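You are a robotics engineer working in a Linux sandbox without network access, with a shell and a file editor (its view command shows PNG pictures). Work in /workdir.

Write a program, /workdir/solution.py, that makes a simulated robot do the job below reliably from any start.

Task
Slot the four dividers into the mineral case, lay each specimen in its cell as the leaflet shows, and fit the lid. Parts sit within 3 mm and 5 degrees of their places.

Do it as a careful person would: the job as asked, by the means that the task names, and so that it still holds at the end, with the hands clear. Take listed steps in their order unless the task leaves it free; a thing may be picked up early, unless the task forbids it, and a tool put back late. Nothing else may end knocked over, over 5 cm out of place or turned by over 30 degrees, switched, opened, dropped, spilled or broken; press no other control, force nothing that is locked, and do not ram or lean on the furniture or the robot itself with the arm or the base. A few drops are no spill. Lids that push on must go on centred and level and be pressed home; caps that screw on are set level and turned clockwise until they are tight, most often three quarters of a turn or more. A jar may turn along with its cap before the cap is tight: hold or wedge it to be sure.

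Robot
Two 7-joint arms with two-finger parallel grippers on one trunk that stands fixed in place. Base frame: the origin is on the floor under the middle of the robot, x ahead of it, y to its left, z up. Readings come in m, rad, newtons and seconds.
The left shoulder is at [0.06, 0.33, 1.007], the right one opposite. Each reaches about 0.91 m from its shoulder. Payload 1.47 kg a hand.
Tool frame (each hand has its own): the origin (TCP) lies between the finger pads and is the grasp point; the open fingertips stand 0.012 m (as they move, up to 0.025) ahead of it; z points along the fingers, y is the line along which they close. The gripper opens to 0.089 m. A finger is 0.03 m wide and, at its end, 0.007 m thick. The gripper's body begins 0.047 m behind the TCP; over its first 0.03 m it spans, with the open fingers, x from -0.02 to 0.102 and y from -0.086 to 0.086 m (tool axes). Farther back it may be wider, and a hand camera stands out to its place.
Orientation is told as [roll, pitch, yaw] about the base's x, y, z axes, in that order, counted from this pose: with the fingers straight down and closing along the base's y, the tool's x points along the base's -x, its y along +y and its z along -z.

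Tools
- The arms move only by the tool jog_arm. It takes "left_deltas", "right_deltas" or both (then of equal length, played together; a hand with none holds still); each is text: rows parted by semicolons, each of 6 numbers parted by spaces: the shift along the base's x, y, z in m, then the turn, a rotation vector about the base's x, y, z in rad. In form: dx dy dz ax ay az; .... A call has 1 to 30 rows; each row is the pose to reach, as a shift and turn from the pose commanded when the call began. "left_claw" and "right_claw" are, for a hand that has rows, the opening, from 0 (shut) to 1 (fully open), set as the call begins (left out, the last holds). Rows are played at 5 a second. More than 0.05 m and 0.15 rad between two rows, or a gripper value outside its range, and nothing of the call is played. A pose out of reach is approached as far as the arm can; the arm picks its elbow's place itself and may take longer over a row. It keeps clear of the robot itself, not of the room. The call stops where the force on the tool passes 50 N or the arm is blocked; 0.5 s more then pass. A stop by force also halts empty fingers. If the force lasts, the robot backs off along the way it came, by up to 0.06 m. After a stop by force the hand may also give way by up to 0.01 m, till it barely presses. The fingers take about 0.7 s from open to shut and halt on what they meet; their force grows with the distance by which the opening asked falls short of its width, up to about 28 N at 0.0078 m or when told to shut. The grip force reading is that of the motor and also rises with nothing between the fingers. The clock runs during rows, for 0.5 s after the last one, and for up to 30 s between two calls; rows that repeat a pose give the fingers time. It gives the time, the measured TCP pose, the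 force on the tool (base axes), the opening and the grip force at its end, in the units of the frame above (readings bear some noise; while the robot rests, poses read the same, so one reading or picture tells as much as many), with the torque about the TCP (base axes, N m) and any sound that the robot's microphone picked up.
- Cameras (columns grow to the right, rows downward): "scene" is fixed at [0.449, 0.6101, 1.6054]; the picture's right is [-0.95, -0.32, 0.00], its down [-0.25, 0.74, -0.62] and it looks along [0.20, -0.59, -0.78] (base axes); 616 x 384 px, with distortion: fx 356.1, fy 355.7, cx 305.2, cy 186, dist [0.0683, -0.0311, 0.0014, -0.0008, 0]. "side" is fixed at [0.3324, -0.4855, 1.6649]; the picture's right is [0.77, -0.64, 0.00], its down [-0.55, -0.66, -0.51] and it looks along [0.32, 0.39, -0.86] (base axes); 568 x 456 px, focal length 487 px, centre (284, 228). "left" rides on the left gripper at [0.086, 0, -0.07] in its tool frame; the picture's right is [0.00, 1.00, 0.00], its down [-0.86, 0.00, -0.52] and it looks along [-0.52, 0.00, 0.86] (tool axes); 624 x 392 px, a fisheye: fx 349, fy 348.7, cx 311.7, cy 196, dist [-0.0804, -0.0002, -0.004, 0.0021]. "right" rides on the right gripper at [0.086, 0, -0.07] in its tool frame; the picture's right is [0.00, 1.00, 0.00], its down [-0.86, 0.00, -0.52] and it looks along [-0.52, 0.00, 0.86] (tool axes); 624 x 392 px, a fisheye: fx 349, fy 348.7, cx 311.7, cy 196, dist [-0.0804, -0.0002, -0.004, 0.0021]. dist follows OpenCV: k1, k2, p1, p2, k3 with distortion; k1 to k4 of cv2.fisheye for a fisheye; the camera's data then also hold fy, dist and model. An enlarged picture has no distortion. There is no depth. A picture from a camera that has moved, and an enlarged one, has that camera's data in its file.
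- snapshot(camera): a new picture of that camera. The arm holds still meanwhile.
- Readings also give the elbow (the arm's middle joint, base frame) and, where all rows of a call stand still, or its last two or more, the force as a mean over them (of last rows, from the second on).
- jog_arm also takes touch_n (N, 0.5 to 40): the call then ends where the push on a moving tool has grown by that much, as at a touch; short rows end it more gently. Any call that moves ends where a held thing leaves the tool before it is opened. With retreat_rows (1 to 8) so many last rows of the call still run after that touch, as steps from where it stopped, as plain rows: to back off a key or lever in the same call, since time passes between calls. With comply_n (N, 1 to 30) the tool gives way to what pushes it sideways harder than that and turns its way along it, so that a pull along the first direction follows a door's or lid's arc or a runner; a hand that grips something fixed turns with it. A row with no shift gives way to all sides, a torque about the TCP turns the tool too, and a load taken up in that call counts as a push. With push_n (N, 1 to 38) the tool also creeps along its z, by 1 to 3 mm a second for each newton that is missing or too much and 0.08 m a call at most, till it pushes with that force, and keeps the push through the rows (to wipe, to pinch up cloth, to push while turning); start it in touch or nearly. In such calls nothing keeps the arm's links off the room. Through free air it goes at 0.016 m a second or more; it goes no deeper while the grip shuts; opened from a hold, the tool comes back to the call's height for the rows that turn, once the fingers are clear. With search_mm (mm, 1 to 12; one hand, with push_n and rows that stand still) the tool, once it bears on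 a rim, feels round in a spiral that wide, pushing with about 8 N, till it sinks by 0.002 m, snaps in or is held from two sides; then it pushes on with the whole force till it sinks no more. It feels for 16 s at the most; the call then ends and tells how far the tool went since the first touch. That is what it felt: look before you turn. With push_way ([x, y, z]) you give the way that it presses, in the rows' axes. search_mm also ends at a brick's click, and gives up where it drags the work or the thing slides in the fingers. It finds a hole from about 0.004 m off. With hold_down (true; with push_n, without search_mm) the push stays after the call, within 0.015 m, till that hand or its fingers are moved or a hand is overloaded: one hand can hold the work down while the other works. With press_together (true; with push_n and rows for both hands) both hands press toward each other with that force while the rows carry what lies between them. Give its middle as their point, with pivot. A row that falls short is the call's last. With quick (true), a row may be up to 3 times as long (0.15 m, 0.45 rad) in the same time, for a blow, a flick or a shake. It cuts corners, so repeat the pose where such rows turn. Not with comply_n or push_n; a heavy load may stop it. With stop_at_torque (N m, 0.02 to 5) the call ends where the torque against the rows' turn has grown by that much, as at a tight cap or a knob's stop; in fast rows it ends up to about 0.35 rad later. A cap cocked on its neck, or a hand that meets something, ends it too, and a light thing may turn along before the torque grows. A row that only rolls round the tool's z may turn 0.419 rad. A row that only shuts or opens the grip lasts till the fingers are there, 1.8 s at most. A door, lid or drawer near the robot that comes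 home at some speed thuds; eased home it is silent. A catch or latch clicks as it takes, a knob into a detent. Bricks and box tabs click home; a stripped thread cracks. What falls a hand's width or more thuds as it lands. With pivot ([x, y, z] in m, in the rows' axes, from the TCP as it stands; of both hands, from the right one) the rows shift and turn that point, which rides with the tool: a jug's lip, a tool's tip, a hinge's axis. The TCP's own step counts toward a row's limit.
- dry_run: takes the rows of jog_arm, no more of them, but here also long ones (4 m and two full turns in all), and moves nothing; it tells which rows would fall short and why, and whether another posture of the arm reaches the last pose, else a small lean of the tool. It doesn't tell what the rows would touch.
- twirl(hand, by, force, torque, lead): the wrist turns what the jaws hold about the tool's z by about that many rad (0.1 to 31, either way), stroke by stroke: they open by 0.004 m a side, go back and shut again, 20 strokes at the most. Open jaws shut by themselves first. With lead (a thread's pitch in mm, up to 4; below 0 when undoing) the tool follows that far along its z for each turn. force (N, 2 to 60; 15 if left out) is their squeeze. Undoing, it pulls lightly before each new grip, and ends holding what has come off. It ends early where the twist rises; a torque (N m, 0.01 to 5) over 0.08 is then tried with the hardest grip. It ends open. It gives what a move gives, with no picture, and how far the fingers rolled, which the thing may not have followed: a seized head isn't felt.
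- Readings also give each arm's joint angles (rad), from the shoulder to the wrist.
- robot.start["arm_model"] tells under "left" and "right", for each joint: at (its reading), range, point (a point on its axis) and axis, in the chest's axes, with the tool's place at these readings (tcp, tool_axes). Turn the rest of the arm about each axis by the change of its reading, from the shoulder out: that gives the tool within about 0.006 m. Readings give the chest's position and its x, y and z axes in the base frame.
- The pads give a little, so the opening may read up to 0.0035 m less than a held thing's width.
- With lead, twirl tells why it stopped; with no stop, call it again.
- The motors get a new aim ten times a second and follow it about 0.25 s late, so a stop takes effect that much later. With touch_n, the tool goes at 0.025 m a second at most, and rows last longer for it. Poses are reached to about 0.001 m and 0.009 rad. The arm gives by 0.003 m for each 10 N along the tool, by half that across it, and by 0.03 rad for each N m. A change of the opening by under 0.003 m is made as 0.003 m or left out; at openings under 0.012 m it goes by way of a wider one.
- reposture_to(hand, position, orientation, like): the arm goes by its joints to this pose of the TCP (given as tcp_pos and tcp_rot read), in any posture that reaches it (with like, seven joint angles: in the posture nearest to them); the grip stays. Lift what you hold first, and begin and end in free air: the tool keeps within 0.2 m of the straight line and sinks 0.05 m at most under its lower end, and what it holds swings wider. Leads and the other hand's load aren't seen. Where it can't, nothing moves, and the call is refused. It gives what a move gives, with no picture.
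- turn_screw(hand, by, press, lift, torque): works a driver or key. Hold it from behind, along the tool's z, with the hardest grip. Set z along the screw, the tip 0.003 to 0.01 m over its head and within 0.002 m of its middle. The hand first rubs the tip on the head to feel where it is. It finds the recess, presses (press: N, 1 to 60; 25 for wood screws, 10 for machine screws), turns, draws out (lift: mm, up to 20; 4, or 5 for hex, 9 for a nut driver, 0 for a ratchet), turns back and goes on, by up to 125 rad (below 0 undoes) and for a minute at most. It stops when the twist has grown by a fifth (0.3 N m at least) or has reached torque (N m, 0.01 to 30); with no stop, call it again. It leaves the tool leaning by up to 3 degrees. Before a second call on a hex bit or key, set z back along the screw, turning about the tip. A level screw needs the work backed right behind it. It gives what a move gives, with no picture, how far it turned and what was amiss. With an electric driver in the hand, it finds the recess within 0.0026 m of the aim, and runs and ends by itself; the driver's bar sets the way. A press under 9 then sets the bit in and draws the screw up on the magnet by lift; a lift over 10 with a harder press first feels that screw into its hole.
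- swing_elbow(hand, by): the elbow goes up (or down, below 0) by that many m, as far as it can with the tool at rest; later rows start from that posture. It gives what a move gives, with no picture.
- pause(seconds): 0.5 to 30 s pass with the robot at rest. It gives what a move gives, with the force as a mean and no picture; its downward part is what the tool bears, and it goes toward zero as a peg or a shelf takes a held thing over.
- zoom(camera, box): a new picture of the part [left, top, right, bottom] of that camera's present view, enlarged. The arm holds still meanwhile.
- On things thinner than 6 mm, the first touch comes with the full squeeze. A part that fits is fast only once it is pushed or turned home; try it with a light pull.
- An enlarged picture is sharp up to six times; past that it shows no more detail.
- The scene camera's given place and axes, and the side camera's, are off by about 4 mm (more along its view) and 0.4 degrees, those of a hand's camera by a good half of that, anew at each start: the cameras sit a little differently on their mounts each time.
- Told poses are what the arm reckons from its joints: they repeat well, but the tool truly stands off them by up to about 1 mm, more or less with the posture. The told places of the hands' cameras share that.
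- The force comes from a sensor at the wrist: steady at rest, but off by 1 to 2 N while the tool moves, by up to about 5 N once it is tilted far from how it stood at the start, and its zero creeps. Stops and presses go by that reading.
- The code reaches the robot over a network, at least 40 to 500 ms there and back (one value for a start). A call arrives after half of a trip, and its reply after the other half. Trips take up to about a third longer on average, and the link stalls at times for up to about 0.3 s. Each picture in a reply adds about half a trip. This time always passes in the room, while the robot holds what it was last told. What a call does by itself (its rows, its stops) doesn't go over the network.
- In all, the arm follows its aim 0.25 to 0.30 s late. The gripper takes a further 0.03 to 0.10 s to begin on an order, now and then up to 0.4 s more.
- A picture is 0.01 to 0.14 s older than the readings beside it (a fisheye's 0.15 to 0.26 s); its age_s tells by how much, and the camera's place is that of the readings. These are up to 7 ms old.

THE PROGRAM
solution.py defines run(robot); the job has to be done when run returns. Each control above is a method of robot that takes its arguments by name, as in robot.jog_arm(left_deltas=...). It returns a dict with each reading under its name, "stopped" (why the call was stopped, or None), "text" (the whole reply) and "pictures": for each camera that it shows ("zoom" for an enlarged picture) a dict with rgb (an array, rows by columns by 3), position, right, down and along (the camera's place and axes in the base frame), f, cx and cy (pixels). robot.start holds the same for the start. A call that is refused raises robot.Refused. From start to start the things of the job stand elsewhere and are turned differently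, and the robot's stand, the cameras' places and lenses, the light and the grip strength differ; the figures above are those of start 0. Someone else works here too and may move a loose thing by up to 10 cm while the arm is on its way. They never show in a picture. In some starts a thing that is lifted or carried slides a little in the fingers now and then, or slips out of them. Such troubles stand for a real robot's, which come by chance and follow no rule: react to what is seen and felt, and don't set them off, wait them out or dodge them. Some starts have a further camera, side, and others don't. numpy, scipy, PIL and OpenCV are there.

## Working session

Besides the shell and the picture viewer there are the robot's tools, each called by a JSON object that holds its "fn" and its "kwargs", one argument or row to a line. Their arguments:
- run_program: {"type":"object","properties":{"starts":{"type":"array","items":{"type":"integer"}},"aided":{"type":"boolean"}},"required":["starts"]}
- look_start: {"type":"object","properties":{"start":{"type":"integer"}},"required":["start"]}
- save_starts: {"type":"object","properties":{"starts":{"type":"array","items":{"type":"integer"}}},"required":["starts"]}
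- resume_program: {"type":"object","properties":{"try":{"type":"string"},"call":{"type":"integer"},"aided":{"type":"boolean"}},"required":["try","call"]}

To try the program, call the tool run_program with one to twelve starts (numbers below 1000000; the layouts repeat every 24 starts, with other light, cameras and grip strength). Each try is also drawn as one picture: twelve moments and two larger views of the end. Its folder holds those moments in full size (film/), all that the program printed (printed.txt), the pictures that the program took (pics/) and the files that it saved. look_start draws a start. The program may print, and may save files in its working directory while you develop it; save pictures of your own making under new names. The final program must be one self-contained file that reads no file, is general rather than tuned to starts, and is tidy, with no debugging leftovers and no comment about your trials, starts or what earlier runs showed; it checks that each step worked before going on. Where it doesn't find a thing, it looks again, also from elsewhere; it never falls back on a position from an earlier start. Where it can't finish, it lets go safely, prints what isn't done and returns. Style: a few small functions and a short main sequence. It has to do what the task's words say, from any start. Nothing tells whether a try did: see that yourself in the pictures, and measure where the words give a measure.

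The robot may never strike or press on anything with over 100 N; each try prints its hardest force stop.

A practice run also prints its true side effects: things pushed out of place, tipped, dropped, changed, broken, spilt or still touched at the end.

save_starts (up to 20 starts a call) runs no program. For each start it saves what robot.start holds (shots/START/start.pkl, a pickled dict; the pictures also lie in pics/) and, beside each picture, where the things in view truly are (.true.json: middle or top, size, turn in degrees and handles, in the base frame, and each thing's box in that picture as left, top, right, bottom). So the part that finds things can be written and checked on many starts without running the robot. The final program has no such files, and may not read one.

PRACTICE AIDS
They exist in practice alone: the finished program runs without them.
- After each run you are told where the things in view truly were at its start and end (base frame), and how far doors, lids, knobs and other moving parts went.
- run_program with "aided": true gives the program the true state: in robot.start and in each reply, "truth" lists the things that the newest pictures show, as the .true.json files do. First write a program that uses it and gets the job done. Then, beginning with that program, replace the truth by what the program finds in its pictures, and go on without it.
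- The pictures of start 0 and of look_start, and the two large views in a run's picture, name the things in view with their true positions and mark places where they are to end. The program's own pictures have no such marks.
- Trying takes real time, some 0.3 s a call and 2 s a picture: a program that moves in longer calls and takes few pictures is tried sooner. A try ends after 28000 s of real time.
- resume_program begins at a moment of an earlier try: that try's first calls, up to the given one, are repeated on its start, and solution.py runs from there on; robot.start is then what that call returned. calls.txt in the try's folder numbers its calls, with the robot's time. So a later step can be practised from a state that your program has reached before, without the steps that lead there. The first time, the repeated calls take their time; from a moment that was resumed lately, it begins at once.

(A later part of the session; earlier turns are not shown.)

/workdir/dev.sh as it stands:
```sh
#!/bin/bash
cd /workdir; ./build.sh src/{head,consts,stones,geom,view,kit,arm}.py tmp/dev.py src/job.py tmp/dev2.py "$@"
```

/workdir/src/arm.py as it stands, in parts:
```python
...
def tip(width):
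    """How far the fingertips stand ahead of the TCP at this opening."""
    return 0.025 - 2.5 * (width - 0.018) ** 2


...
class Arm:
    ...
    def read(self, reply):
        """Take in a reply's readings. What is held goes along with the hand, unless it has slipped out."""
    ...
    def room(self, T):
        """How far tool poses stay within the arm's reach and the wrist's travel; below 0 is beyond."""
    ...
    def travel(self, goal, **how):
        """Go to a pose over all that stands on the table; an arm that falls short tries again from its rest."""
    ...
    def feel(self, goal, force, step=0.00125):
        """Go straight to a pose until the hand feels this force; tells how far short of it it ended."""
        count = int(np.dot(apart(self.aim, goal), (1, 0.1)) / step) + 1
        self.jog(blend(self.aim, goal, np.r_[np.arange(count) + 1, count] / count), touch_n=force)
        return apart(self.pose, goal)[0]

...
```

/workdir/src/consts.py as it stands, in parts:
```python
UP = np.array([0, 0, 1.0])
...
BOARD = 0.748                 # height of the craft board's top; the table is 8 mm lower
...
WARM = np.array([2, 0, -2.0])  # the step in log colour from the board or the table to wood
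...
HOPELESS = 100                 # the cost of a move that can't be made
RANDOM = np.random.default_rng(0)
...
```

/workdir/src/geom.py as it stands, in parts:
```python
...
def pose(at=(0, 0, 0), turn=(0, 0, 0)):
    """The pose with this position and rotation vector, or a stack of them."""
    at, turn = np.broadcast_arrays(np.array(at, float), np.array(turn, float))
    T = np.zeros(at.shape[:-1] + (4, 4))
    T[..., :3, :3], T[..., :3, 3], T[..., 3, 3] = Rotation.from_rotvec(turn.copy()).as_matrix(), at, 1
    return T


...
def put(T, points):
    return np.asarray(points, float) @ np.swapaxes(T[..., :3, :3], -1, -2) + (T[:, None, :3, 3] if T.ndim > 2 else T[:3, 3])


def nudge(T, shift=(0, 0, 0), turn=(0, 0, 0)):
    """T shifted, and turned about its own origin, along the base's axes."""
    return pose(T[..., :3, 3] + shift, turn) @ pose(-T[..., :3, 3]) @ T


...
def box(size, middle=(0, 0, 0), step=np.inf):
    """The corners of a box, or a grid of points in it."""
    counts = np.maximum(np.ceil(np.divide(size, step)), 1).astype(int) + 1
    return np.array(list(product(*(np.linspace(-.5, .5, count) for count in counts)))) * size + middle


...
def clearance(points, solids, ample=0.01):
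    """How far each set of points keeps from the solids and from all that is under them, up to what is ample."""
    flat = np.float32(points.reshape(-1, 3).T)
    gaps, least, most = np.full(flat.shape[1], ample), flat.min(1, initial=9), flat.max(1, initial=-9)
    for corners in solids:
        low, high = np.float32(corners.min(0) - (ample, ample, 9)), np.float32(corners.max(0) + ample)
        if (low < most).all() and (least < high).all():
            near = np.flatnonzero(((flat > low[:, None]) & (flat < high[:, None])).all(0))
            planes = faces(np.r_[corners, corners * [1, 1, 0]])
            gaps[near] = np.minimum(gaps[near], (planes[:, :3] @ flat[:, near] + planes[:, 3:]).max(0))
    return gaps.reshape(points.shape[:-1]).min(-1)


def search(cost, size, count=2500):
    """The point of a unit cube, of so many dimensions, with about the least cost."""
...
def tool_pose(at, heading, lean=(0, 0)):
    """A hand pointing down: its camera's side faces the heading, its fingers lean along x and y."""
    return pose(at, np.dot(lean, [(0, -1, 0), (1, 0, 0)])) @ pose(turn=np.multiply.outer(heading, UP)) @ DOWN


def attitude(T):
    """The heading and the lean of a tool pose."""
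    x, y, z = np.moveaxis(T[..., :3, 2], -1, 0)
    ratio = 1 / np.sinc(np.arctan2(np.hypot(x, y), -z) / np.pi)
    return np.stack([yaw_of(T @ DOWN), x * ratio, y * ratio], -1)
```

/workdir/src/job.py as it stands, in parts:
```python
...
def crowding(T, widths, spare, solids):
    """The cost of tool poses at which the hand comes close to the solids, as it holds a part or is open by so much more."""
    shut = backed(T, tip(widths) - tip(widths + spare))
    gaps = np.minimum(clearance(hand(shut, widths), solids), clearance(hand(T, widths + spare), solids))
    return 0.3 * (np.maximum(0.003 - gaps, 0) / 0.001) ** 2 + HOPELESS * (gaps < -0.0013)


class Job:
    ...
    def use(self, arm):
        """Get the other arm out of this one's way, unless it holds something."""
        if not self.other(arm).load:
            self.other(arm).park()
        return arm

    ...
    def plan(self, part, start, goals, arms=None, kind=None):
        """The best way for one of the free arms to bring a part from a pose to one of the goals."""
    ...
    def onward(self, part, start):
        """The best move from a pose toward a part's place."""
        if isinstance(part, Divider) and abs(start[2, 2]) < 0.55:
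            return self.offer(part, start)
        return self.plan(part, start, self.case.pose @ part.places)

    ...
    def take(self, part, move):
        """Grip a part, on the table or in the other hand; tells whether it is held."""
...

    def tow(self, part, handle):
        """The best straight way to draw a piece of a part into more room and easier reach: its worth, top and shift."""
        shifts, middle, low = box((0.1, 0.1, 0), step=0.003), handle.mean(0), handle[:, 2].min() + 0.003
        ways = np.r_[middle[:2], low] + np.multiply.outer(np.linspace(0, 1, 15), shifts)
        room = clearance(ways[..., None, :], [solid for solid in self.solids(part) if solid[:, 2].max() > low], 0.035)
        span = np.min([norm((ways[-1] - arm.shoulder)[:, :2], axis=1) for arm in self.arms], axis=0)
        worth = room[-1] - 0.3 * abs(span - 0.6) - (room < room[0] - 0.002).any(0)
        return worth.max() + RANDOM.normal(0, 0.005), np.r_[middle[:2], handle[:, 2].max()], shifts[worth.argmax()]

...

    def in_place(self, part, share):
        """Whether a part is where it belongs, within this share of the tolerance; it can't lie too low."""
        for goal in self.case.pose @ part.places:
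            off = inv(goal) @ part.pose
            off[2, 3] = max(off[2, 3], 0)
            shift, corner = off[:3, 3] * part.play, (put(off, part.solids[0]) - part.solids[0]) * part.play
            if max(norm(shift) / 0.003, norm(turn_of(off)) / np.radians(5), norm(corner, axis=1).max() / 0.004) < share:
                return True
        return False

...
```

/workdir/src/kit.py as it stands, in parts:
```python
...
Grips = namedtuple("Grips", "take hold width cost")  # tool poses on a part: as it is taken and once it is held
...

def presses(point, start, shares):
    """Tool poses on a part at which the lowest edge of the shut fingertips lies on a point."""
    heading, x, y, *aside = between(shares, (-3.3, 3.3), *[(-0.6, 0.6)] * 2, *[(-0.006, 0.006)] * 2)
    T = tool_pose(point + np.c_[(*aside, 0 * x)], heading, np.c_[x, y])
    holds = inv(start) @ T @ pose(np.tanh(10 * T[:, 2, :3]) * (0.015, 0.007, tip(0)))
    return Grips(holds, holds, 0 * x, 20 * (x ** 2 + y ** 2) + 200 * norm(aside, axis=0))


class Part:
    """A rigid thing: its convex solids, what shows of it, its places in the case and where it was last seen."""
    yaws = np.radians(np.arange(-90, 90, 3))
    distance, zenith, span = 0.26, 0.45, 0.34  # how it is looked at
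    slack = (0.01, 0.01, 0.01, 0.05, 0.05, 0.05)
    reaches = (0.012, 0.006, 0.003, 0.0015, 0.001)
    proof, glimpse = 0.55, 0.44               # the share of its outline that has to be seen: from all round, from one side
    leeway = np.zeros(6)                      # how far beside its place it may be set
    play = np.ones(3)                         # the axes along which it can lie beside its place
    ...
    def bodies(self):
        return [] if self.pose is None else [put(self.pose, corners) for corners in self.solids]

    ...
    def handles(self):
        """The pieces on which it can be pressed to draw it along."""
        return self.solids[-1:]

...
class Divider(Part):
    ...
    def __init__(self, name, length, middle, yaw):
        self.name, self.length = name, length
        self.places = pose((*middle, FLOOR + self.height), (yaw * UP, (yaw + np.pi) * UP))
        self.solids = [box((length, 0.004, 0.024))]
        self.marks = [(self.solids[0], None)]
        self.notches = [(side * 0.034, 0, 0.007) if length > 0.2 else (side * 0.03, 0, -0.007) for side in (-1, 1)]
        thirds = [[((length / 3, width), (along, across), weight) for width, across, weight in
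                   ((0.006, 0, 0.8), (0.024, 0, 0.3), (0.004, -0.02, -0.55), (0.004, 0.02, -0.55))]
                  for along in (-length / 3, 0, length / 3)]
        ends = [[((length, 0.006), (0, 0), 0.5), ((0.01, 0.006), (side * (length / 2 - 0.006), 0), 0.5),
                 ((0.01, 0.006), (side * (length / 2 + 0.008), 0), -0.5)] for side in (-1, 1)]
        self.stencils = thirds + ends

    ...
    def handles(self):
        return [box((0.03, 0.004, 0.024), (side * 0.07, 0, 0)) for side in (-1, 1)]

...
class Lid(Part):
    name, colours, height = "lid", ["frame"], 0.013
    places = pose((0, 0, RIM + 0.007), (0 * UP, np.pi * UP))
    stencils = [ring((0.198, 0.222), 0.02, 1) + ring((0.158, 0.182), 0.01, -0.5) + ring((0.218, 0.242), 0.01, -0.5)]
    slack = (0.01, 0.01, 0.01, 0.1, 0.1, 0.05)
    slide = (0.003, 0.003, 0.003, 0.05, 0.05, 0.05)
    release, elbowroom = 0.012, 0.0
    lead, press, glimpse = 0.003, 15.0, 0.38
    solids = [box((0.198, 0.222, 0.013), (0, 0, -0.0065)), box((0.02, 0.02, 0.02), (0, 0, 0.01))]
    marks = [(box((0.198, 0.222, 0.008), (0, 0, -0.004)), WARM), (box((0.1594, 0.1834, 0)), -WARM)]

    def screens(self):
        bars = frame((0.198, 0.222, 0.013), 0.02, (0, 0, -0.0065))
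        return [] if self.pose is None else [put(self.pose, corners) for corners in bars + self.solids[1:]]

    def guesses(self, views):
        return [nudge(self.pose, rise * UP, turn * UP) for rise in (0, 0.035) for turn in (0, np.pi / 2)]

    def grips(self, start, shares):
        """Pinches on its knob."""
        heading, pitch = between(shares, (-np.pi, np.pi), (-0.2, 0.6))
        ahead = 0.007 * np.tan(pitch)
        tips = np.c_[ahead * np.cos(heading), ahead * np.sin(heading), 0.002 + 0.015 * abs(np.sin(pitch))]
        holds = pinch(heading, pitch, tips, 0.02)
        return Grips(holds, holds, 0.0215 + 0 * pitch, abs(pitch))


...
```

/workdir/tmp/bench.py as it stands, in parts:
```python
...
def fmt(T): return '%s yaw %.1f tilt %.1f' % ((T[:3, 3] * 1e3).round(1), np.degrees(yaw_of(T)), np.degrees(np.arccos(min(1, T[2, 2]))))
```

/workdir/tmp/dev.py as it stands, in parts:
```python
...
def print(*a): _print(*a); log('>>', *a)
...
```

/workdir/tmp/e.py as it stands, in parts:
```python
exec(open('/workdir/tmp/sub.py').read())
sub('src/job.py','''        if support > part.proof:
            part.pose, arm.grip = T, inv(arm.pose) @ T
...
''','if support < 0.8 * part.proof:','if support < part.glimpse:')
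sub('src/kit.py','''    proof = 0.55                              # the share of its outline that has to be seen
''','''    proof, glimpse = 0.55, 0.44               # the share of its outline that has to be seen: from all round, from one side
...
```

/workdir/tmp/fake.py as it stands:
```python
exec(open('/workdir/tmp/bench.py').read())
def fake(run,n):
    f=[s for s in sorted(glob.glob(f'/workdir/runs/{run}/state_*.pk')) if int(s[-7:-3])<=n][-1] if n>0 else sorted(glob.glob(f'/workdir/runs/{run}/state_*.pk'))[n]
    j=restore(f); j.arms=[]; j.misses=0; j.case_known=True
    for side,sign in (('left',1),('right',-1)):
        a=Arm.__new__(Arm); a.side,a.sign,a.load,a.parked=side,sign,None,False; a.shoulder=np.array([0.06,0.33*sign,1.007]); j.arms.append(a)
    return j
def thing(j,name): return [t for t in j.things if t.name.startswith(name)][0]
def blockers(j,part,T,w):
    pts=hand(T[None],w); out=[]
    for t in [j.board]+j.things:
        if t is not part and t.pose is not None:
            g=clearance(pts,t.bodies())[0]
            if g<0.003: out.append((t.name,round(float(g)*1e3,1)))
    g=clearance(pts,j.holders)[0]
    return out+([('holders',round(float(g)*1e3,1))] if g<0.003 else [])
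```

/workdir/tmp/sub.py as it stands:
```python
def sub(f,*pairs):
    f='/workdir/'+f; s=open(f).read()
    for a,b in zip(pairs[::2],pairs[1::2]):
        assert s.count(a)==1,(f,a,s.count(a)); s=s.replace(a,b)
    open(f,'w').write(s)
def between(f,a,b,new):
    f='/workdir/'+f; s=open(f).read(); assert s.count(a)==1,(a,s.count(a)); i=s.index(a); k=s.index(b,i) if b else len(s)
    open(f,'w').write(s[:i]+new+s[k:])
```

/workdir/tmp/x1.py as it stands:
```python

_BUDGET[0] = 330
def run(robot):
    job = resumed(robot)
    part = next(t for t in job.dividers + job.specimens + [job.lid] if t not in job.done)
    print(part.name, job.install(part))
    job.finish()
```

```bash
cd /workdir && python3 - <<'E'
exec(open('/workdir/tmp/sub.py').read())
between('src/job.py','    def tow(self, part, handle):','    def in_place(self','''    def tow(self, part, arm):
        """The best way to slide a part, straight and then round, to where an arm can grip it: its cost and both stops."""
        solids = self.solids(part)

        def way(shares, stages):
            slides = (2 * shares[:, 5:] - 1) ** 3
            return [nudge(part.pose, min(stage, 1) * slides * (0.12, 0.12, 0), max(stage - 1, 0) * slides * 0.7 * UP)
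                    for stage in stages]

        def cost(shares):
            grips, poses = part.grips(part.pose, shares), way(shares, np.linspace(0, 2, 11))
            gaps, T = np.array([clearance(put(T, part.ridges), solids) for T in poses]), poses[-1] @ grips.take
            return (grips.cost + crowding(T, grips.width, 0.014, solids) + 2e3 * np.maximum(0.03 - arm.room(T), 0)
                    + 20 * norm(poses[-1][:, :2, 3] - (0.65, 0), axis=1) + 1e4 * (gaps < gaps[0] - 0.002).any(0))
        best = search(cost, 8)
        return cost(best)[0], *np.vstack(way(best, (1, 2)))

    def rake(self, part):
        """Press lightly on a part that can't be gripped where it lies, and draw it along."""
        _, *stops = min((self.tow(part, arm) for arm in self.arms), key=lambda way: way[0])
        move = min((self.plan(part, part.pose, stops[1:], kind=partial(presses, handle)) for handle in part.handles()),
                   key=lambda move: move.cost)
        arm, start = move.arm, part.pose @ move.take
        if move.cost < HOPELESS and self.use(arm).travel(nudge(start, 0.02 * UP), width=0):
            arm.feel(nudge(start, -0.025 * UP), 2.0)
            arm.move(*(stops @ inv(part.pose) @ arm.aim), pace=0.15, push_n=6, push_way=[0, 0, -1])
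            arm.move(nudge(arm.aim, 0.05 * UP), pace=0.2)
            part.pose = move.goal

''')
between('src/kit.py','def presses(','class Part:','''def presses(handle, start, shares):
    """Tool poses on a part at which the lowest edge of the shut fingertips lies on top of this piece of it."""
    heading, x, y, *aside = between(shares, (-3.3, 3.3), *[(-0.6, 0.6)] * 2, *[(-0.006, 0.006)] * 2)
    corners = put(start, handle)
    T = tool_pose(corners.mean(0) * (1, 1, 0) + np.c_[(*aside, corners[:, 2].max() + 0 * x)], heading, np.c_[x, y])
    holds = inv(start) @ T @ pose(np.tanh(10 * T[:, 2, :3]) * (0.015, 0.007, tip(0)))
    return Grips(holds, holds, 0 * x, 20 * (x ** 2 + y ** 2) + 200 * norm(aside, axis=0) + 500 * (corners[:, 2].min() - BOARD))


''')
sub('src/kit.py','''        self.solids = [box((length, 0.004, 0.024))]
''','''        self.solids, self.ridges = [box((length, 0.004, 0.024))], box((length, 0.004, 0.024), step=0.012)
''','''    marks = [(box((0.198, 0.222, 0.008), (0, 0, -0.004)), WARM), (box((0.1594''','''    ridges = box((0.198, 0.222, 0), (0, 0, -0.013), 0.02)
    marks = [(box((0.198, 0.222, 0.008), (0, 0, -0.004)), WARM), (box((0.1594''')
E
cat > tmp/t2.py <<'E'
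exec(open('/workdir/tmp/fake.py').read())
for run,n,name in (('025_start30',3,'left short'),('025_start30',10,'left short'),('025_start30',-1,'left short'),('024_start30',-1,'left short'),('024_start34',-3,'right short'),('024_start64',-3,'left short'),('024_start31',-3,'calcite')):
    j=fake(run,n); p=thing(j,name); print(run,fmt(p.pose))
    for k in range(3):
        t=time.time()
        c,*stops=min((j.tow(p,a) for a in j.arms),key=lambda w:w[0])
        m=min((j.plan(p,p.pose,stops[1:],kind=partial(presses,h)) for h in p.handles()),key=lambda m:m.cost)
        print('  tow %.1f'%c,fmt(stops[1]),'press %.1f'%m.cost,m.arm.side,attitude(p.pose@m.take).round(2),(p.pose@m.take)[:3,3].round(3),'%.0fs'%(time.time()-t)); p.pose=stops[1]
        c=j.onward(p,p.pose).cost; print('    onward %.1f'%c)
        if c<25 or name=='calcite': break
E
python3 tmp/t2.py
```

```text
025_start30 [ 824.1 -213.1  753. ] yaw -90.1 tilt 78.1
  tow 114.6 [ 824.1 -152.3  753. ] yaw -111.9 tilt 78.1 press 3.2 right [-0.07  0.31 -0.02] [ 0.832 -0.284  0.785] 16s
    onward 1033.1
  tow 99.6 [ 831.7 -152.5  753. ] yaw -115.2 tilt 78.1 press 2.0 right [0.17 0.23 0.03] [ 0.807 -0.216  0.784] 18s
    onward 1031.3
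  tow 11.9 [ 725.3 -153.5  753. ] yaw -114.0 tilt 78.1 press 2.0 right [-0.04  0.23  0.04] [ 0.811 -0.214  0.784] 18s
    onward 11.8
025_start30 [ 830.3 -170.   750.6] yaw -86.2 tilt 90.2
  tow 8.9 [ 723.4 -110.   750.6] yaw -90.2 tilt 90.2 press 3.6 right [0.   0.32 0.05] [ 0.841 -0.238  0.781] 19s
    onward 8.9
025_start30 [819.9 -70.6 750.7] yaw -81.6 tilt 90.4
  tow 17.3 [806.7 -28.5 750.7] yaw -121.7 tilt 90.4 press 4.3 right [0.26 0.36 0.1 ] [ 0.835 -0.138  0.781] 18s
    onward 13.4
024_start30 [ 851.8 -213.   745.3] yaw -90.8 tilt 85.2
  tow 105.7 [ 831.2 -306.7  745.3] yaw -112.2 tilt 85.2 press 1.8 right [ 0.04  0.42 -0.05] [ 0.854 -0.285  0.778] 18s
    onward 1020.1
  tow 19.8 [ 809.1 -329.   745.3] yaw -119.0 tilt 85.2 press -1.1 right [ 0.25  0.22 -0.  ] [ 0.813 -0.371  0.776] 17s
    onward 9.4
024_start34 [ 748.5 -267.5  750.6] yaw -90.1 tilt 90.6
  tow 10.0 [ 748.5 -367.8  750.6] yaw -89.8 tilt 90.6 press 2.2 right [-1.11 -0.01 -0.01] [ 0.747 -0.338  0.777] 20s
    onward 4.6
024_start64 [ 819.5 -323.8  774.2] yaw -71.0 tilt 80.9
  tow 6.6 [ 699.5 -323.3  774.2] yaw -32.0 tilt 80.9 press 5.3 right [-0.12  0.39 -0.01] [ 0.859 -0.381  0.793] 16s
    onward 1005.3
  tow 6.1 [ 638.1 -269.9  774.2] yaw -28.8 tilt 80.9 press 1.4 right [0.61 0.06 0.03] [ 0.769 -0.343  0.789] 18s
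    onward 4.7
024_start31 [621.7 -99.3 765.9] yaw -131.7 tilt 170.2
  tow 3.8 [638.6 -99.3 765.9] yaw -131.7 tilt 170.2 press 4.9 right [-1.54 -0.06 -0.  ] [ 0.618 -0.099  0.803] 27s
    onward 1162.5
```

```bash
cd /workdir && python3 - <<'E'
exec(open('/workdir/tmp/sub.py').read())
between('src/job.py','            grips, poses = part.grips(part.pose, shares), way(','        best = search(cost, 8)','''            grips, poses = part.grips(part.pose, shares), way(shares, np.linspace(0, 2, 11))
            gaps = np.array([clearance(put(T, part.ridges)[:, :, None], solids, 0) for T in poses])
            T, rubbing = poses[-1] @ grips.take, np.maximum(gaps[0] - gaps - 0.002, 0).max(2).sum(0)
            return (grips.cost + crowding(T, grips.width, 0.014, solids) + 2e3 * np.maximum(0.03 - arm.room(T), 0)
                    + 20 * norm(poses[-1][:, :2, 3] - (0.65, 0), axis=1) + 3e4 * rubbing)
''')
sub('src/geom.py','np.full(flat.shape[1], ample)','np.full(flat.shape[1], ample, float)')
E
python3 tmp/t2.py
```

```text
025_start30 [ 824.1 -213.1  753. ] yaw -90.1 tilt 78.1
  tow 166.0 [ 841.6 -213.1  753. ] yaw -106.5 tilt 78.1 press 3.9 right [0.28 0.32 0.02] [ 0.835 -0.283  0.785] 17s
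    onward 1067.8
  tow 159.9 [ 839.3 -219.4  753. ] yaw -106.9 tilt 78.1 press 4.2 right [-0.21  0.3  -0.01] [ 0.835 -0.283  0.785] 17s
    onward 1064.7
  tow 155.5 [ 839.3 -218.9  753. ] yaw -107.6 tilt 78.1 press 4.0 right [-1.52  0.24 -0.13] [ 0.818 -0.301  0.784] 17s
    onward 1061.8
025_start30 [ 830.3 -170.   750.6] yaw -86.2 tilt 90.2
  tow 30.2 [ 830.6 -169.9  750.6] yaw -111.8 tilt 90.2 press 3.7 right [0.21 0.34 0.09] [ 0.84  -0.238  0.781] 16s
    onward 18.5
025_start30 [819.9 -70.6 750.7] yaw -81.6 tilt 90.4
  tow 18.2 [820.2 -33.6 750.7] yaw -121.7 tilt 90.4 press 4.4 right [0.36 0.34 0.12] [ 0.835 -0.138  0.781] 16s
    onward 16.1
024_start30 [ 851.8 -213.   745.3] yaw -90.8 tilt 85.2
  tow 174.5 [ 846.1 -317.6  745.3] yaw -102.1 tilt 85.2 press 1.7 right [-0.02  0.41  0.02] [ 0.854 -0.282  0.777] 16s
    onward 1065.4
  tow 153.8 [ 844.4 -318.5  745.3] yaw -104.1 tilt 85.2 press 0.2 right [-0.03  0.32 -0.  ] [ 0.837 -0.386  0.777] 16s
    onward 1057.2
  tow 142.5 [ 842.6 -321.5  745.3] yaw -105.8 tilt 85.2 press -0.0 right [-0.04  0.29 -0.04] [ 0.834 -0.388  0.777] 16s
    onward 1050.3
024_start34 [ 748.5 -267.5  750.6] yaw -90.1 tilt 90.6
  tow 25.6 [ 748.6 -268.9  750.6] yaw -90.0 tilt 90.6 press 3.4 right [-0.93 -0.   -0.  ] [ 0.747 -0.342  0.777] 23s
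    onward 22.2
024_start64 [ 819.5 -323.8  774.2] yaw -71.0 tilt 80.9
  tow 8.1 [ 699.5 -362.7  774.2] yaw -65.6 tilt 80.9 press 5.2 right [-0.13  0.38 -0.03] [ 0.859 -0.382  0.793] 17s
    onward 4.4
024_start31 [621.7 -99.3 765.9] yaw -131.7 tilt 170.2
  tow 104.2 [ 602.8 -217.4  765.9] yaw -116.0 tilt 170.2 press 4.5 right [ 0.1   0.01 -0.  ] [ 0.623 -0.099  0.802] 23s
    onward 1162.4
```

```bash
cd /workdir && python3 - <<'E'
exec(open('/workdir/tmp/sub.py').read())
between('src/job.py','    def tow(self, part, arm):','        arm, start = move.arm, part.pose @ move.take','''    def tow(self, part):
        """Where a part can best be slid for more room and easier reach: its poses after a shift and after a turn."""
        slides, solids = RANDOM.uniform(-1, 1, (2000, 3)) ** 3 * (0.12, 0.12, 0.7), self.solids(part)
        ways = np.array([nudge(part.pose, min(stage, 1) * slides * (1, 1, 0), max(stage - 1, 0) * slides * UP)
                         for stage in np.linspace(0, 2, 21)])
        gaps = np.array([clearance(put(T, part.ridges)[:, :, None], solids, 0) for T in ways])
        stops = ways[10::10, (gaps > gaps[0] - 0.002).all((0, 2))]
        grips, low = part.grips(part.pose, RANDOM.random((300, 6))), part.bodies()[0][:, 2].min() + 0.003
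        takes = stops[1, :, None] @ grips.take[np.argsort(grips.cost)[:100]]
        walls = [solid for solid in solids if solid[:, 2].max() > low]
        room = clearance(takes[..., None, :3, 3] * (1, 1, 0) + low * UP, walls, 0.035)
        reach = np.max([arm.room(takes) for arm in self.arms], axis=0).clip(max=0.03)
        return stops[:, np.argmax((room + reach).max(1) - 0.03 * norm(stops[1, :, :2, 3] - (0.65, 0), axis=1))]

    def rake(self, part):
        """Press lightly on a part that can't be gripped where it lies, and draw it along."""
        stops = self.tow(part)
        move = min((self.plan(part, part.pose, stops[1:], kind=partial(presses, handle)) for handle in part.handles()),
                   key=lambda move: move.cost)
''')
sub('tmp/t2.py',"c,*stops=min((j.tow(p,a) for a in j.arms),key=lambda w:w[0])","c=0;stops=j.tow(p)")
E
python3 tmp/t2.py
```

```text
025_start30 [ 824.1 -213.1  753. ] yaw -90.1 tilt 78.1
  tow 0.0 [ 840.1 -213.4  753. ] yaw -104.1 tilt 78.1 press 3.5 right [0.12 0.31 0.03] [ 0.834 -0.283  0.785] 7s
    onward 1075.4
  tow 0.0 [ 840.1 -221.4  753. ] yaw -107.9 tilt 78.1 press 4.3 right [-0.57  0.31 -0.  ] [ 0.834 -0.289  0.785] 7s
    onward 1062.0
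  tow 0.0 [ 840.  -223.6  753. ] yaw -108.3 tilt 78.1 press 3.6 right [ 1.73  0.24 -0.1 ] [ 0.82  -0.3    0.784] 7s
    onward 1060.7
025_start30 [ 830.3 -170.   750.6] yaw -86.2 tilt 90.2
  tow 0.0 [ 830.  -171.1  750.6] yaw -112.8 tilt 90.2 press 3.6 right [-0.04  0.31  0.01] [ 0.842 -0.24   0.78 ] 6s
    onward 18.2
025_start30 [819.9 -70.6 750.7] yaw -81.6 tilt 90.4
  tow 0.0 [819.9 -17.7 750.7] yaw -119.6 tilt 90.4 press 4.4 right [0.26 0.36 0.1 ] [ 0.835 -0.138  0.781] 5s
    onward 19.1
024_start30 [ 851.8 -213.   745.3] yaw -90.8 tilt 85.2
  tow 0.0 [ 847.3 -295.2  745.3] yaw -92.6 tilt 85.2 press 1.8 right [ 0.02  0.4  -0.01] [ 0.854 -0.284  0.777] 6s
    onward 1081.1
  tow 0.0 [ 843.7 -328.5  745.3] yaw -101.6 tilt 85.2 press 1.0 right [0.2  0.37 0.06] [ 0.848 -0.365  0.777] 6s
    onward 1066.2
  tow 0.0 [ 841.6 -330.4  745.3] yaw -102.7 tilt 85.2 press 0.2 right [-0.12  0.31 -0.02] [ 0.835 -0.397  0.777] 6s
    onward 1061.5
024_start34 [ 748.5 -267.5  750.6] yaw -90.1 tilt 90.6
  tow 0.0 [ 746.1 -268.7  750.6] yaw -86.5 tilt 90.6 press 3.1 right [ 1.66  0.   -0.  ] [ 0.745 -0.197  0.777] 12s
    onward 22.0
024_start64 [ 819.5 -323.8  774.2] yaw -71.0 tilt 80.9
  tow 0.0 [ 713.9 -318.9  774.2] yaw -35.8 tilt 80.9 press 5.2 right [-0.02  0.38  0.  ] [ 0.859 -0.382  0.793] 6s
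    onward 4.6
024_start31 [621.7 -99.3 765.9] yaw -131.7 tilt 170.2
  tow 0.0 [617.4 -98.2 765.9] yaw -125.1 tilt 170.2 press 4.5 right [-1.99 -0.   -0.03] [ 0.621 -0.102  0.803] 11s
    onward 1162.4
```

```bash
cd /workdir && python3 - <<'E'
exec(open('/workdir/tmp/sub.py').read())
between('src/job.py','    def tow(self, part):','    def rake(self, part):','''    def tow(self, part):
        """Where a part can best be slid for more room and easier reach: its poses after a shift and after a turn."""
        slides, low = RANDOM.uniform(-1, 1, (2000, 3)) ** 3 * (0.12, 0.12, 0.7), part.bodies()[0][:, 2].min() + 0.003
        walls = [solid for solid in self.solids(part) if solid[:, 2].max() > low]
        ways = np.array([nudge(part.pose, min(stage, 1) * slides * (1, 1, 0), max(stage - 1, 0) * slides * UP)
                         for stage in np.linspace(0, 2, 21)])
        rubbing = np.array([-clearance(put(T, part.ridges)[:, :, None], walls, 0).sum(1) for T in ways])
        stops, grips = ways[10::10, rubbing.max(0) < 1.5 * rubbing[0] + 0.004], part.grips(part.pose, RANDOM.random((300, 6)))
        takes = stops[1, :, None] @ grips.take[np.argsort(grips.cost)[:100]]
        room = clearance(takes[..., None, :3, 3] * (1, 1, 0) + low * UP, walls, 0.035)
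        reach = np.max([arm.room(takes) for arm in self.arms], axis=0).clip(max=0.03)
        return stops[:, np.argmax((room + reach).max(1) - 0.03 * norm(stops[1, :, :2, 3] - (0.65, 0), axis=1))]

''')
E
python3 tmp/t2.py
```

```text
025_start30 [ 824.1 -213.1  753. ] yaw -90.1 tilt 78.1
  tow 0.0 [ 824.1 -176.2  753. ] yaw -123.6 tilt 78.1 press 3.2 right [-0.02  0.31 -0.  ] [ 0.832 -0.283  0.785] 6s
    onward 1014.2
  tow 0.0 [ 739.2 -118.4  753. ] yaw -123.6 tilt 78.1 press 1.3 right [0.33 0.16 0.06] [ 0.795 -0.231  0.784] 8s
    onward 12.2
025_start30 [ 830.3 -170.   750.6] yaw -86.2 tilt 90.2
  tow 0.0 [ 826.9 -172.9  750.6] yaw -121.9 tilt 90.2 press 3.6 right [0.09 0.33 0.05] [ 0.841 -0.239  0.781] 7s
    onward 114.8
  tow 0.0 [ 720.8 -144.6  750.6] yaw -116.3 tilt 90.2 press 1.5 right [-0.03  0.19 -0.  ] [ 0.8   -0.233  0.779] 8s
    onward 8.8
025_start30 [819.9 -70.6 750.7] yaw -81.6 tilt 90.4
  tow 0.0 [794.2 -21.5 750.7] yaw -121.0 tilt 90.4 press 4.6 right [0.49 0.38 0.13] [ 0.835 -0.14   0.781] 7s
    onward 12.5
024_start30 [ 851.8 -213.   745.3] yaw -90.8 tilt 85.2
  tow 0.0 [ 844.2 -307.8  745.3] yaw -108.6 tilt 85.2 press 1.8 right [-0.01  0.41 -0.03] [ 0.854 -0.284  0.777] 6s
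    onward 1039.2
  tow 0.0 [ 795.8 -375.2  745.3] yaw -131.3 tilt 85.2 press -0.2 right [-0.04  0.28  0.04] [ 0.829 -0.372  0.777] 5s
    onward 7.4
024_start34 [ 748.5 -267.5  750.6] yaw -90.1 tilt 90.6
  tow 0.0 [ 736.6 -199.3  750.6] yaw -90.1 tilt 90.6 press 3.0 right [-1.29  0.01 -0.01] [ 0.748 -0.339  0.777] 10s
    onward 18.2
024_start64 [ 819.5 -323.8  774.2] yaw -71.0 tilt 80.9
  tow 0.0 [ 707.2 -323.8  774.2] yaw -49.9 tilt 80.9 press 5.2 right [ 0.03  0.38 -0.03] [ 0.859 -0.383  0.793] 6s
    onward 4.7
024_start31 [621.7 -99.3 765.9] yaw -131.7 tilt 170.2
  tow 0.0 [621.  -99.3 765.9] yaw -121.9 tilt 170.2 press 4.5 right [-1.57  0.01 -0.03] [ 0.622 -0.102  0.803] 11s
    onward 1162.4
```

```bash
cd /workdir && python3 tmp/mkres.py 024_start30:178 && ./dev.sh tmp/res.py tmp/x1.py
```

```text
/workdir/runs/024_start30/state_0060.pk 594.0 ['far long divider', 'near long divider']
```

{"fn": "resume_program", "kwargs": {
  "try": "024_start30",
  "call": 178,
  "aided": true
}}

```text
start 30: the program ran to its end; ended at 1469 s after 269 calls; force stops 1, the hardest at 50 N; side effects: none; picture: runs/030_start30/film.png
truly, at the start (base frame, m): mineral case middle [0.674, 0.055, 0.767], turned -90.0 degrees; long divider middle [0.55, 0.32, 0.76], turned -90.0 degrees; short divider middle [0.77, -0.21, 0.76], turned -90.0 degrees; long divider middle [0.59, 0.32, 0.76], turned -90.0 degrees; short divider middle [0.81, -0.21, 0.76], turned -90.0 degrees; jasper specimen middle [0.674, -0.281, 0.759], turned 104.0 degrees; malachite specimen middle [0.671, -0.356, 0.753], turned 176.0 degrees; quartz specimen middle [0.765, -0.348, 0.755], turned 116.0 degrees; sodalite specimen middle [0.622, -0.354, 0.751], turned 52.0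 degrees; sulphur specimen middle [0.632, -0.135, 0.759], turned -113.0 degrees; amethyst specimen middle [0.563, -0.282, 0.759], turned -102.0 degrees; rhodonite specimen middle [0.556, -0.139, 0.759], turned -138.0 degrees; obsidian specimen middle [0.701, -0.136, 0.759], turned -66.0 degrees; calcite specimen middle [0.571, -0.203, 0.759], turned -24.0 degrees; glazed case lid middle [0.73, 0.325, 0.764], turned -90.0 degrees; blue craft board middle [0.685, 0.055, 0.748], turned -90.0 degrees
truly, at the end (base frame, m): mineral case middle [0.664, 0.058, 0.767], turned -92.0 degrees; long divider middle [0.635, 0.059, 0.768], turned -92.0 degrees; short divider middle [0.752, -0.209, 0.76], turned -92.0 degrees; long divider middle [0.695, 0.058, 0.768], turned -92.0 degrees; short divider middle [0.666, 0.092, 0.768], turned -2.0 degrees; jasper specimen middle [0.654, -0.278, 0.759], turned 103.0 degrees; malachite specimen middle [0.671, -0.356, 0.753], turned 176.0 degrees; quartz specimen middle [0.757, -0.349, 0.754], turned 142.0 degrees; sodalite specimen middle [0.622, -0.354, 0.751], turned 52.0 degrees; sulphur specimen middle [0.616, -0.131, 0.759], turned -114.0 degrees; amethyst specimen middle [0.544, -0.276, 0.759], turned -104.0 degrees; rhodonite specimen middle [0.541, -0.133, 0.759], turned -139.0 degrees; obsidian specimen middle [0.685, -0.134, 0.759], turned -68.0 degrees; calcite specimen middle [0.553, -0.197, 0.759], turned -26.0 degrees; glazed case lid middle [0.726, 0.326, 0.764], turned -92.0 degrees
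left short divider True
```

```bash
cd /workdir; R=$(ls runs | tail -1); grep -E "^(MEASURE|ROUTE|RAKE|TAKE|INSTALL|CARRY)|push_n" runs/$R/log.txt | cut -c1-200 | head -70
```

```text
MEASURE left short divider True [ 824.2 -213.1  753.1] yaw -90.1 tilt 78.1 TRUE [0.825, -0.214, 0.754] yaw 0.0 tilt 68  (2s)
ROUTE left short divider right REST [0.637 0.    0.87 ] cost 1105.0 w 24.0+16.0 take [-1.57 -0.12  0.  ] hold [3.14 0.   0.79] (1s)
   c12 t643 r 93 [ 0.7852 -0.3872  0.7943] [-0.6   0.26 -0.14] err [ 41.3  -5.2 -26.7] [  1.  -6. 593.] F [-0.6, 3.6, 6.5] w 0.0 19.8 q [-0.1  1.1 -0.   0.9  0.1  0.8 -0.2] {'push_n': 6, 'push_way': [
RAKE left short divider [ 817.1 -325.2  753.1] yaw -124.4 tilt 78.1 (6s)
MEASURE left short divider True [ 852.8 -245.3  747.4] yaw -100.2 tilt 90.1 TRUE [0.859, -0.22, 0.747] yaw -12.0 tilt 80  (2s)
ROUTE left short divider right REST [0.637 0.    0.87 ] cost 1038.9 w 24.0+13.2 take [-1.77  0.15  0.29] hold [2.99 0.39 0.75] (1s)
   c24 t692 r 66 [ 0.7929 -0.4022  0.7993] [-0.39  0.32 -0.11] err [ 23.2  -7.6 -31.2] [ -1.  -7. 343.] F [-2.4, 0.9, 5.0] w 0.0 22.8 q [-0.1  1.1  0.   1.1  0.1  0.6 -0.1] {'push_n': 6, 'push_way': [
RAKE left short divider [ 825.4 -342.3  747.4] yaw -120.8 tilt 90.1 (6s)
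MEASURE left short divider False [ 825.4 -342.3  747.4] yaw -120.8 tilt 90.1 TRUE [0.858, -0.221, 0.747] yaw -13.0 tilt 80  (2s)
MEASURE left short divider True [ 857.4 -220.4  746.9] yaw 79.7 tilt 90.0 TRUE [0.858, -0.221, 0.747] yaw -13.0 tilt 80  (2s)
ROUTE left short divider right REST [0.637 0.    0.87 ] cost 1041.4 w 24.0+13.8 take [-1.77  0.15  0.3 ] hold [2.99 0.4  0.75] (1s)
   c58 t804 r 58 [ 0.796  -0.3611  0.7996] [-0.29  0.35 -0.1 ] err [ 19.7  -6.5 -31.7] [  1.  -4. 273.] F [1.3, -0.5, 5.3] w 0.0 22.3 q [ 0.1  1.  -0.2  1.2  0.3  0.6 -0.2] {'push_n': 6, 'push_way': [
RAKE left short divider [ 826.6 -299.   746.9] yaw 61.6 tilt 90.0 (7s)
MEASURE left short divider True [ 857.8 -220.3  747.9] yaw 79.4 tilt 81.0 TRUE [0.858, -0.221, 0.747] yaw -13.0 tilt 80  (2s)
ROUTE left short divider right REST [0.637 0.    0.87 ] cost 1086.7 w 24.0+13.8 take [-1.8   0.02  0.37] hold [2.97 0.44 0.74] (1s)
   c70 t854 r 62 [ 0.741  -0.209   0.8015] [-0.07  0.36 -0.05] err [ 24.5 -11.4 -24.5] [ -2. -13. 281.] F [6.7, -3.9, 6.2] w 0.0 22.7 q [ 0.2  0.8 -0.1  1.5  0.1  0.4 -0.1] {'push_n': 6, 'push_way': [
RAKE left short divider [ 771.7 -145.6  747.9] yaw 62.8 tilt 81.0 (6s)
MEASURE left short divider False [ 771.7 -145.6  747.9] yaw 62.8 tilt 81.0 TRUE [0.75, -0.209, 0.76] yaw -2.0 tilt 7  (2s)
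MEASURE left short divider True [ 849.4 -220.2  746.8] yaw 75.3 tilt 91.5 TRUE [0.85, -0.22, 0.747] yaw -17.0 tilt 83  (2s)
ROUTE left short divider right REST [0.637 0.    0.87 ] cost 1019.1 w 24.0+15.2 take [1.29 0.17 0.17] hold [-0.1   0.27  0.77] (1s)
   c106 t972 r 26 [ 0.8057 -0.3791  0.7962] [-0.13  0.28 -0.01] err [  0.9   2.2 -28.5] [ 4. -3.  0.] F [-1.3, 3.4, 6.2] w 0.0 22.6 q [ 0.   1.  -0.1  1.1  0.2  0.7 -0. ] {'push_n': 6, 'push_way': [0,
RAKE left short divider [ 818.6 -312.5  746.8] yaw 75.2 tilt 91.5 (8s)
MEASURE left short divider True [ 849.2 -220.   747.1] yaw 75.3 tilt 91.1 TRUE [0.85, -0.22, 0.747] yaw -17.0 tilt 83  (2s)
ROUTE left short divider right REST [0.637 0.    0.87 ] cost 1020.7 w 24.0+16.0 take [-1.85  0.17  0.18] hold [3.04 0.28 0.77] (1s)
   c118 t1022 r 73 [ 0.7796 -0.392   0.7951] [-0.4   0.27 -0.09] err [ 25.4  -8.9 -27.6] [  2.   0. 394.] F [-0.9, 4.0, 5.4] w 0.0 22.9 q [-0.1  1.  -0.   1.1  0.1  0.7 -0.2] {'push_n': 6, 'push_way':
RAKE left short divider [ 817.  -336.1  747.1] yaw 52.6 tilt 91.1 (7s)
MEASURE left short divider True [ 840.1 -251.2  747.1] yaw 71.1 tilt 87.6 TRUE [0.85, -0.22, 0.747] yaw -17.0 tilt 83  (2s)
ROUTE left short divider right REST [ 0.596 -0.091  0.749] cost 19.7 w 24.0+5.5 take [-1.85  0.17  0.21] hold [-3.14  0.29  0.  ] (5s)
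TAKE left short divider False width 30.0 (24.0) (0s)
CARRY left short divider off [ 164.4 -341.   -20.7] mm [73.2 56.4 55.8] deg (0s)
MEASURE left short divider True [ 849.2 -220.2  747.1] yaw 75.3 tilt 91.3 TRUE [0.85, -0.22, 0.747] yaw -17.0 tilt 83  (2s)
ROUTE left short divider right REST [0.637 0.    0.87 ] cost 1019.5 w 24.0+15.1 take [1.29 0.17 0.17] hold [-0.1   0.27  0.77] (1s)
   c142 t1103 r 44 [ 0.7921 -0.3743  0.7788] [-0.09  0.3  -0.03] err [35.5 66.   0.5] [  4.  -3. 180.] F [-1.2, 0.3, 1.8] w 0.0 22.1 q [ 0.   1.1  0.   1.   0.   0.8 -0.1] {'push_n': 6, 'push_way': [0
RAKE left short divider [ 817.8 -310.8  747.1] yaw 65.0 tilt 91.3 (7s)
MEASURE left short divider True [ 847.4 -233.4  747.2] yaw 74.5 tilt 91.2 TRUE [0.848, -0.234, 0.747] yaw -18.0 tilt 83  (2s)
ROUTE left short divider right REST [0.637 0.    0.87 ] cost 1017.5 w 24.0+10.7 take [1.28 0.16 0.16] hold [-0.1   0.26  0.77] (1s)
   c154 t1153 r 104 [ 0.7565 -0.3945  0.7794] [-0.73  0.22 -0.18] err [ 40.2 -21.7 -11.9] [  1.  -7. 682.] F [-0.2, 4.1, 6.7] w 0.0 23.8 q [-0.1  1.   0.   1.2  0.   0.7 -0.1] {'push_n': 6, 'push_way'
RAKE left short divider [ 809.5 -351.1  747.2] yaw 35.5 tilt 91.2 (6s)
MEASURE left short divider True [ 839.9 -273.3  747.4] yaw 74.4 tilt 91.3 TRUE [0.841, -0.274, 0.748] yaw -18.0 tilt 82  (2s)
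ROUTE left short divider right REST [ 0.596 -0.091  0.749] cost 11.3 w 24.0+14.6 take [-1.87  0.17  0.19] hold [-3.14  0.28  0.  ] (5s)
TAKE left short divider True width 23.5 (24.0) (0s)
CARRY left short divider off [ 19.6 332.9   0. ] mm [-94.3  34.5   8.1] deg (1s)
MEASURE left short divider True [ 670.8 -236.6  763.4] yaw 146.5 tilt 85.9 TRUE [0.671, -0.237, 0.763] yaw 63.0 tilt 87  (2s)
ROUTE left short divider right REST [0.637 0.    0.87 ] cost 3.6 w 24.0+16.0 take [-0.46  0.15  0.01] hold [ 0.   -0.    0.79] (2s)
TAKE left short divider True width 24.1 (24.0) (0s)
CARRY left short divider off [ 39.2  89.7 101.3] mm [44.8  0.  -0.2] deg (0s)
ROUTE left short divider left seat cost 3.8 w 4.0+16.0 take [ 0.06  0.17 -0.78] hold [0.   0.15 0.  ] (3s)
TAKE left short divider True width 3.9 (4.0) (0s)
CARRY left short divider off [118.  -99.2  -9. ] mm [-0.2 -0.  -0. ] deg (2s)
MEASURE left short divider True [557.1 189.4 760.5] yaw -179.9 tilt 0.3 TRUE [0.557, 0.189, 0.76] yaw 90.0 tilt 0  (2s)
MEASURE case True [663.7  58.1 748. ] yaw -1.4 tilt 0.0 TRUE [0.663, 0.058, 0.767] yaw -1.0 tilt 0  (1s)
ROUTE left short divider left seat cost 0.6 w 4.0+11.7 take [0.   0.11 0.01] hold [-0.02  0.11 -0.  ] (5s)
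TAKE left short divider True width 3.9 (4.0) (0s)
CARRY left short divider off [0.1 0.1 0.3] mm [-0.   0.1  0.1] deg (5s)
MEASURE left short divider True [666.   93.3 767.9] yaw 178.6 tilt 1.0 TRUE [0.666, 0.092, 0.768] yaw 88.0 tilt 0 off [-0.  -0.6 -0.6] mm [-1.  -0.2  0.1] deg (2s)
INSTALL left short divider True call 264 t 1455 (121s)
```

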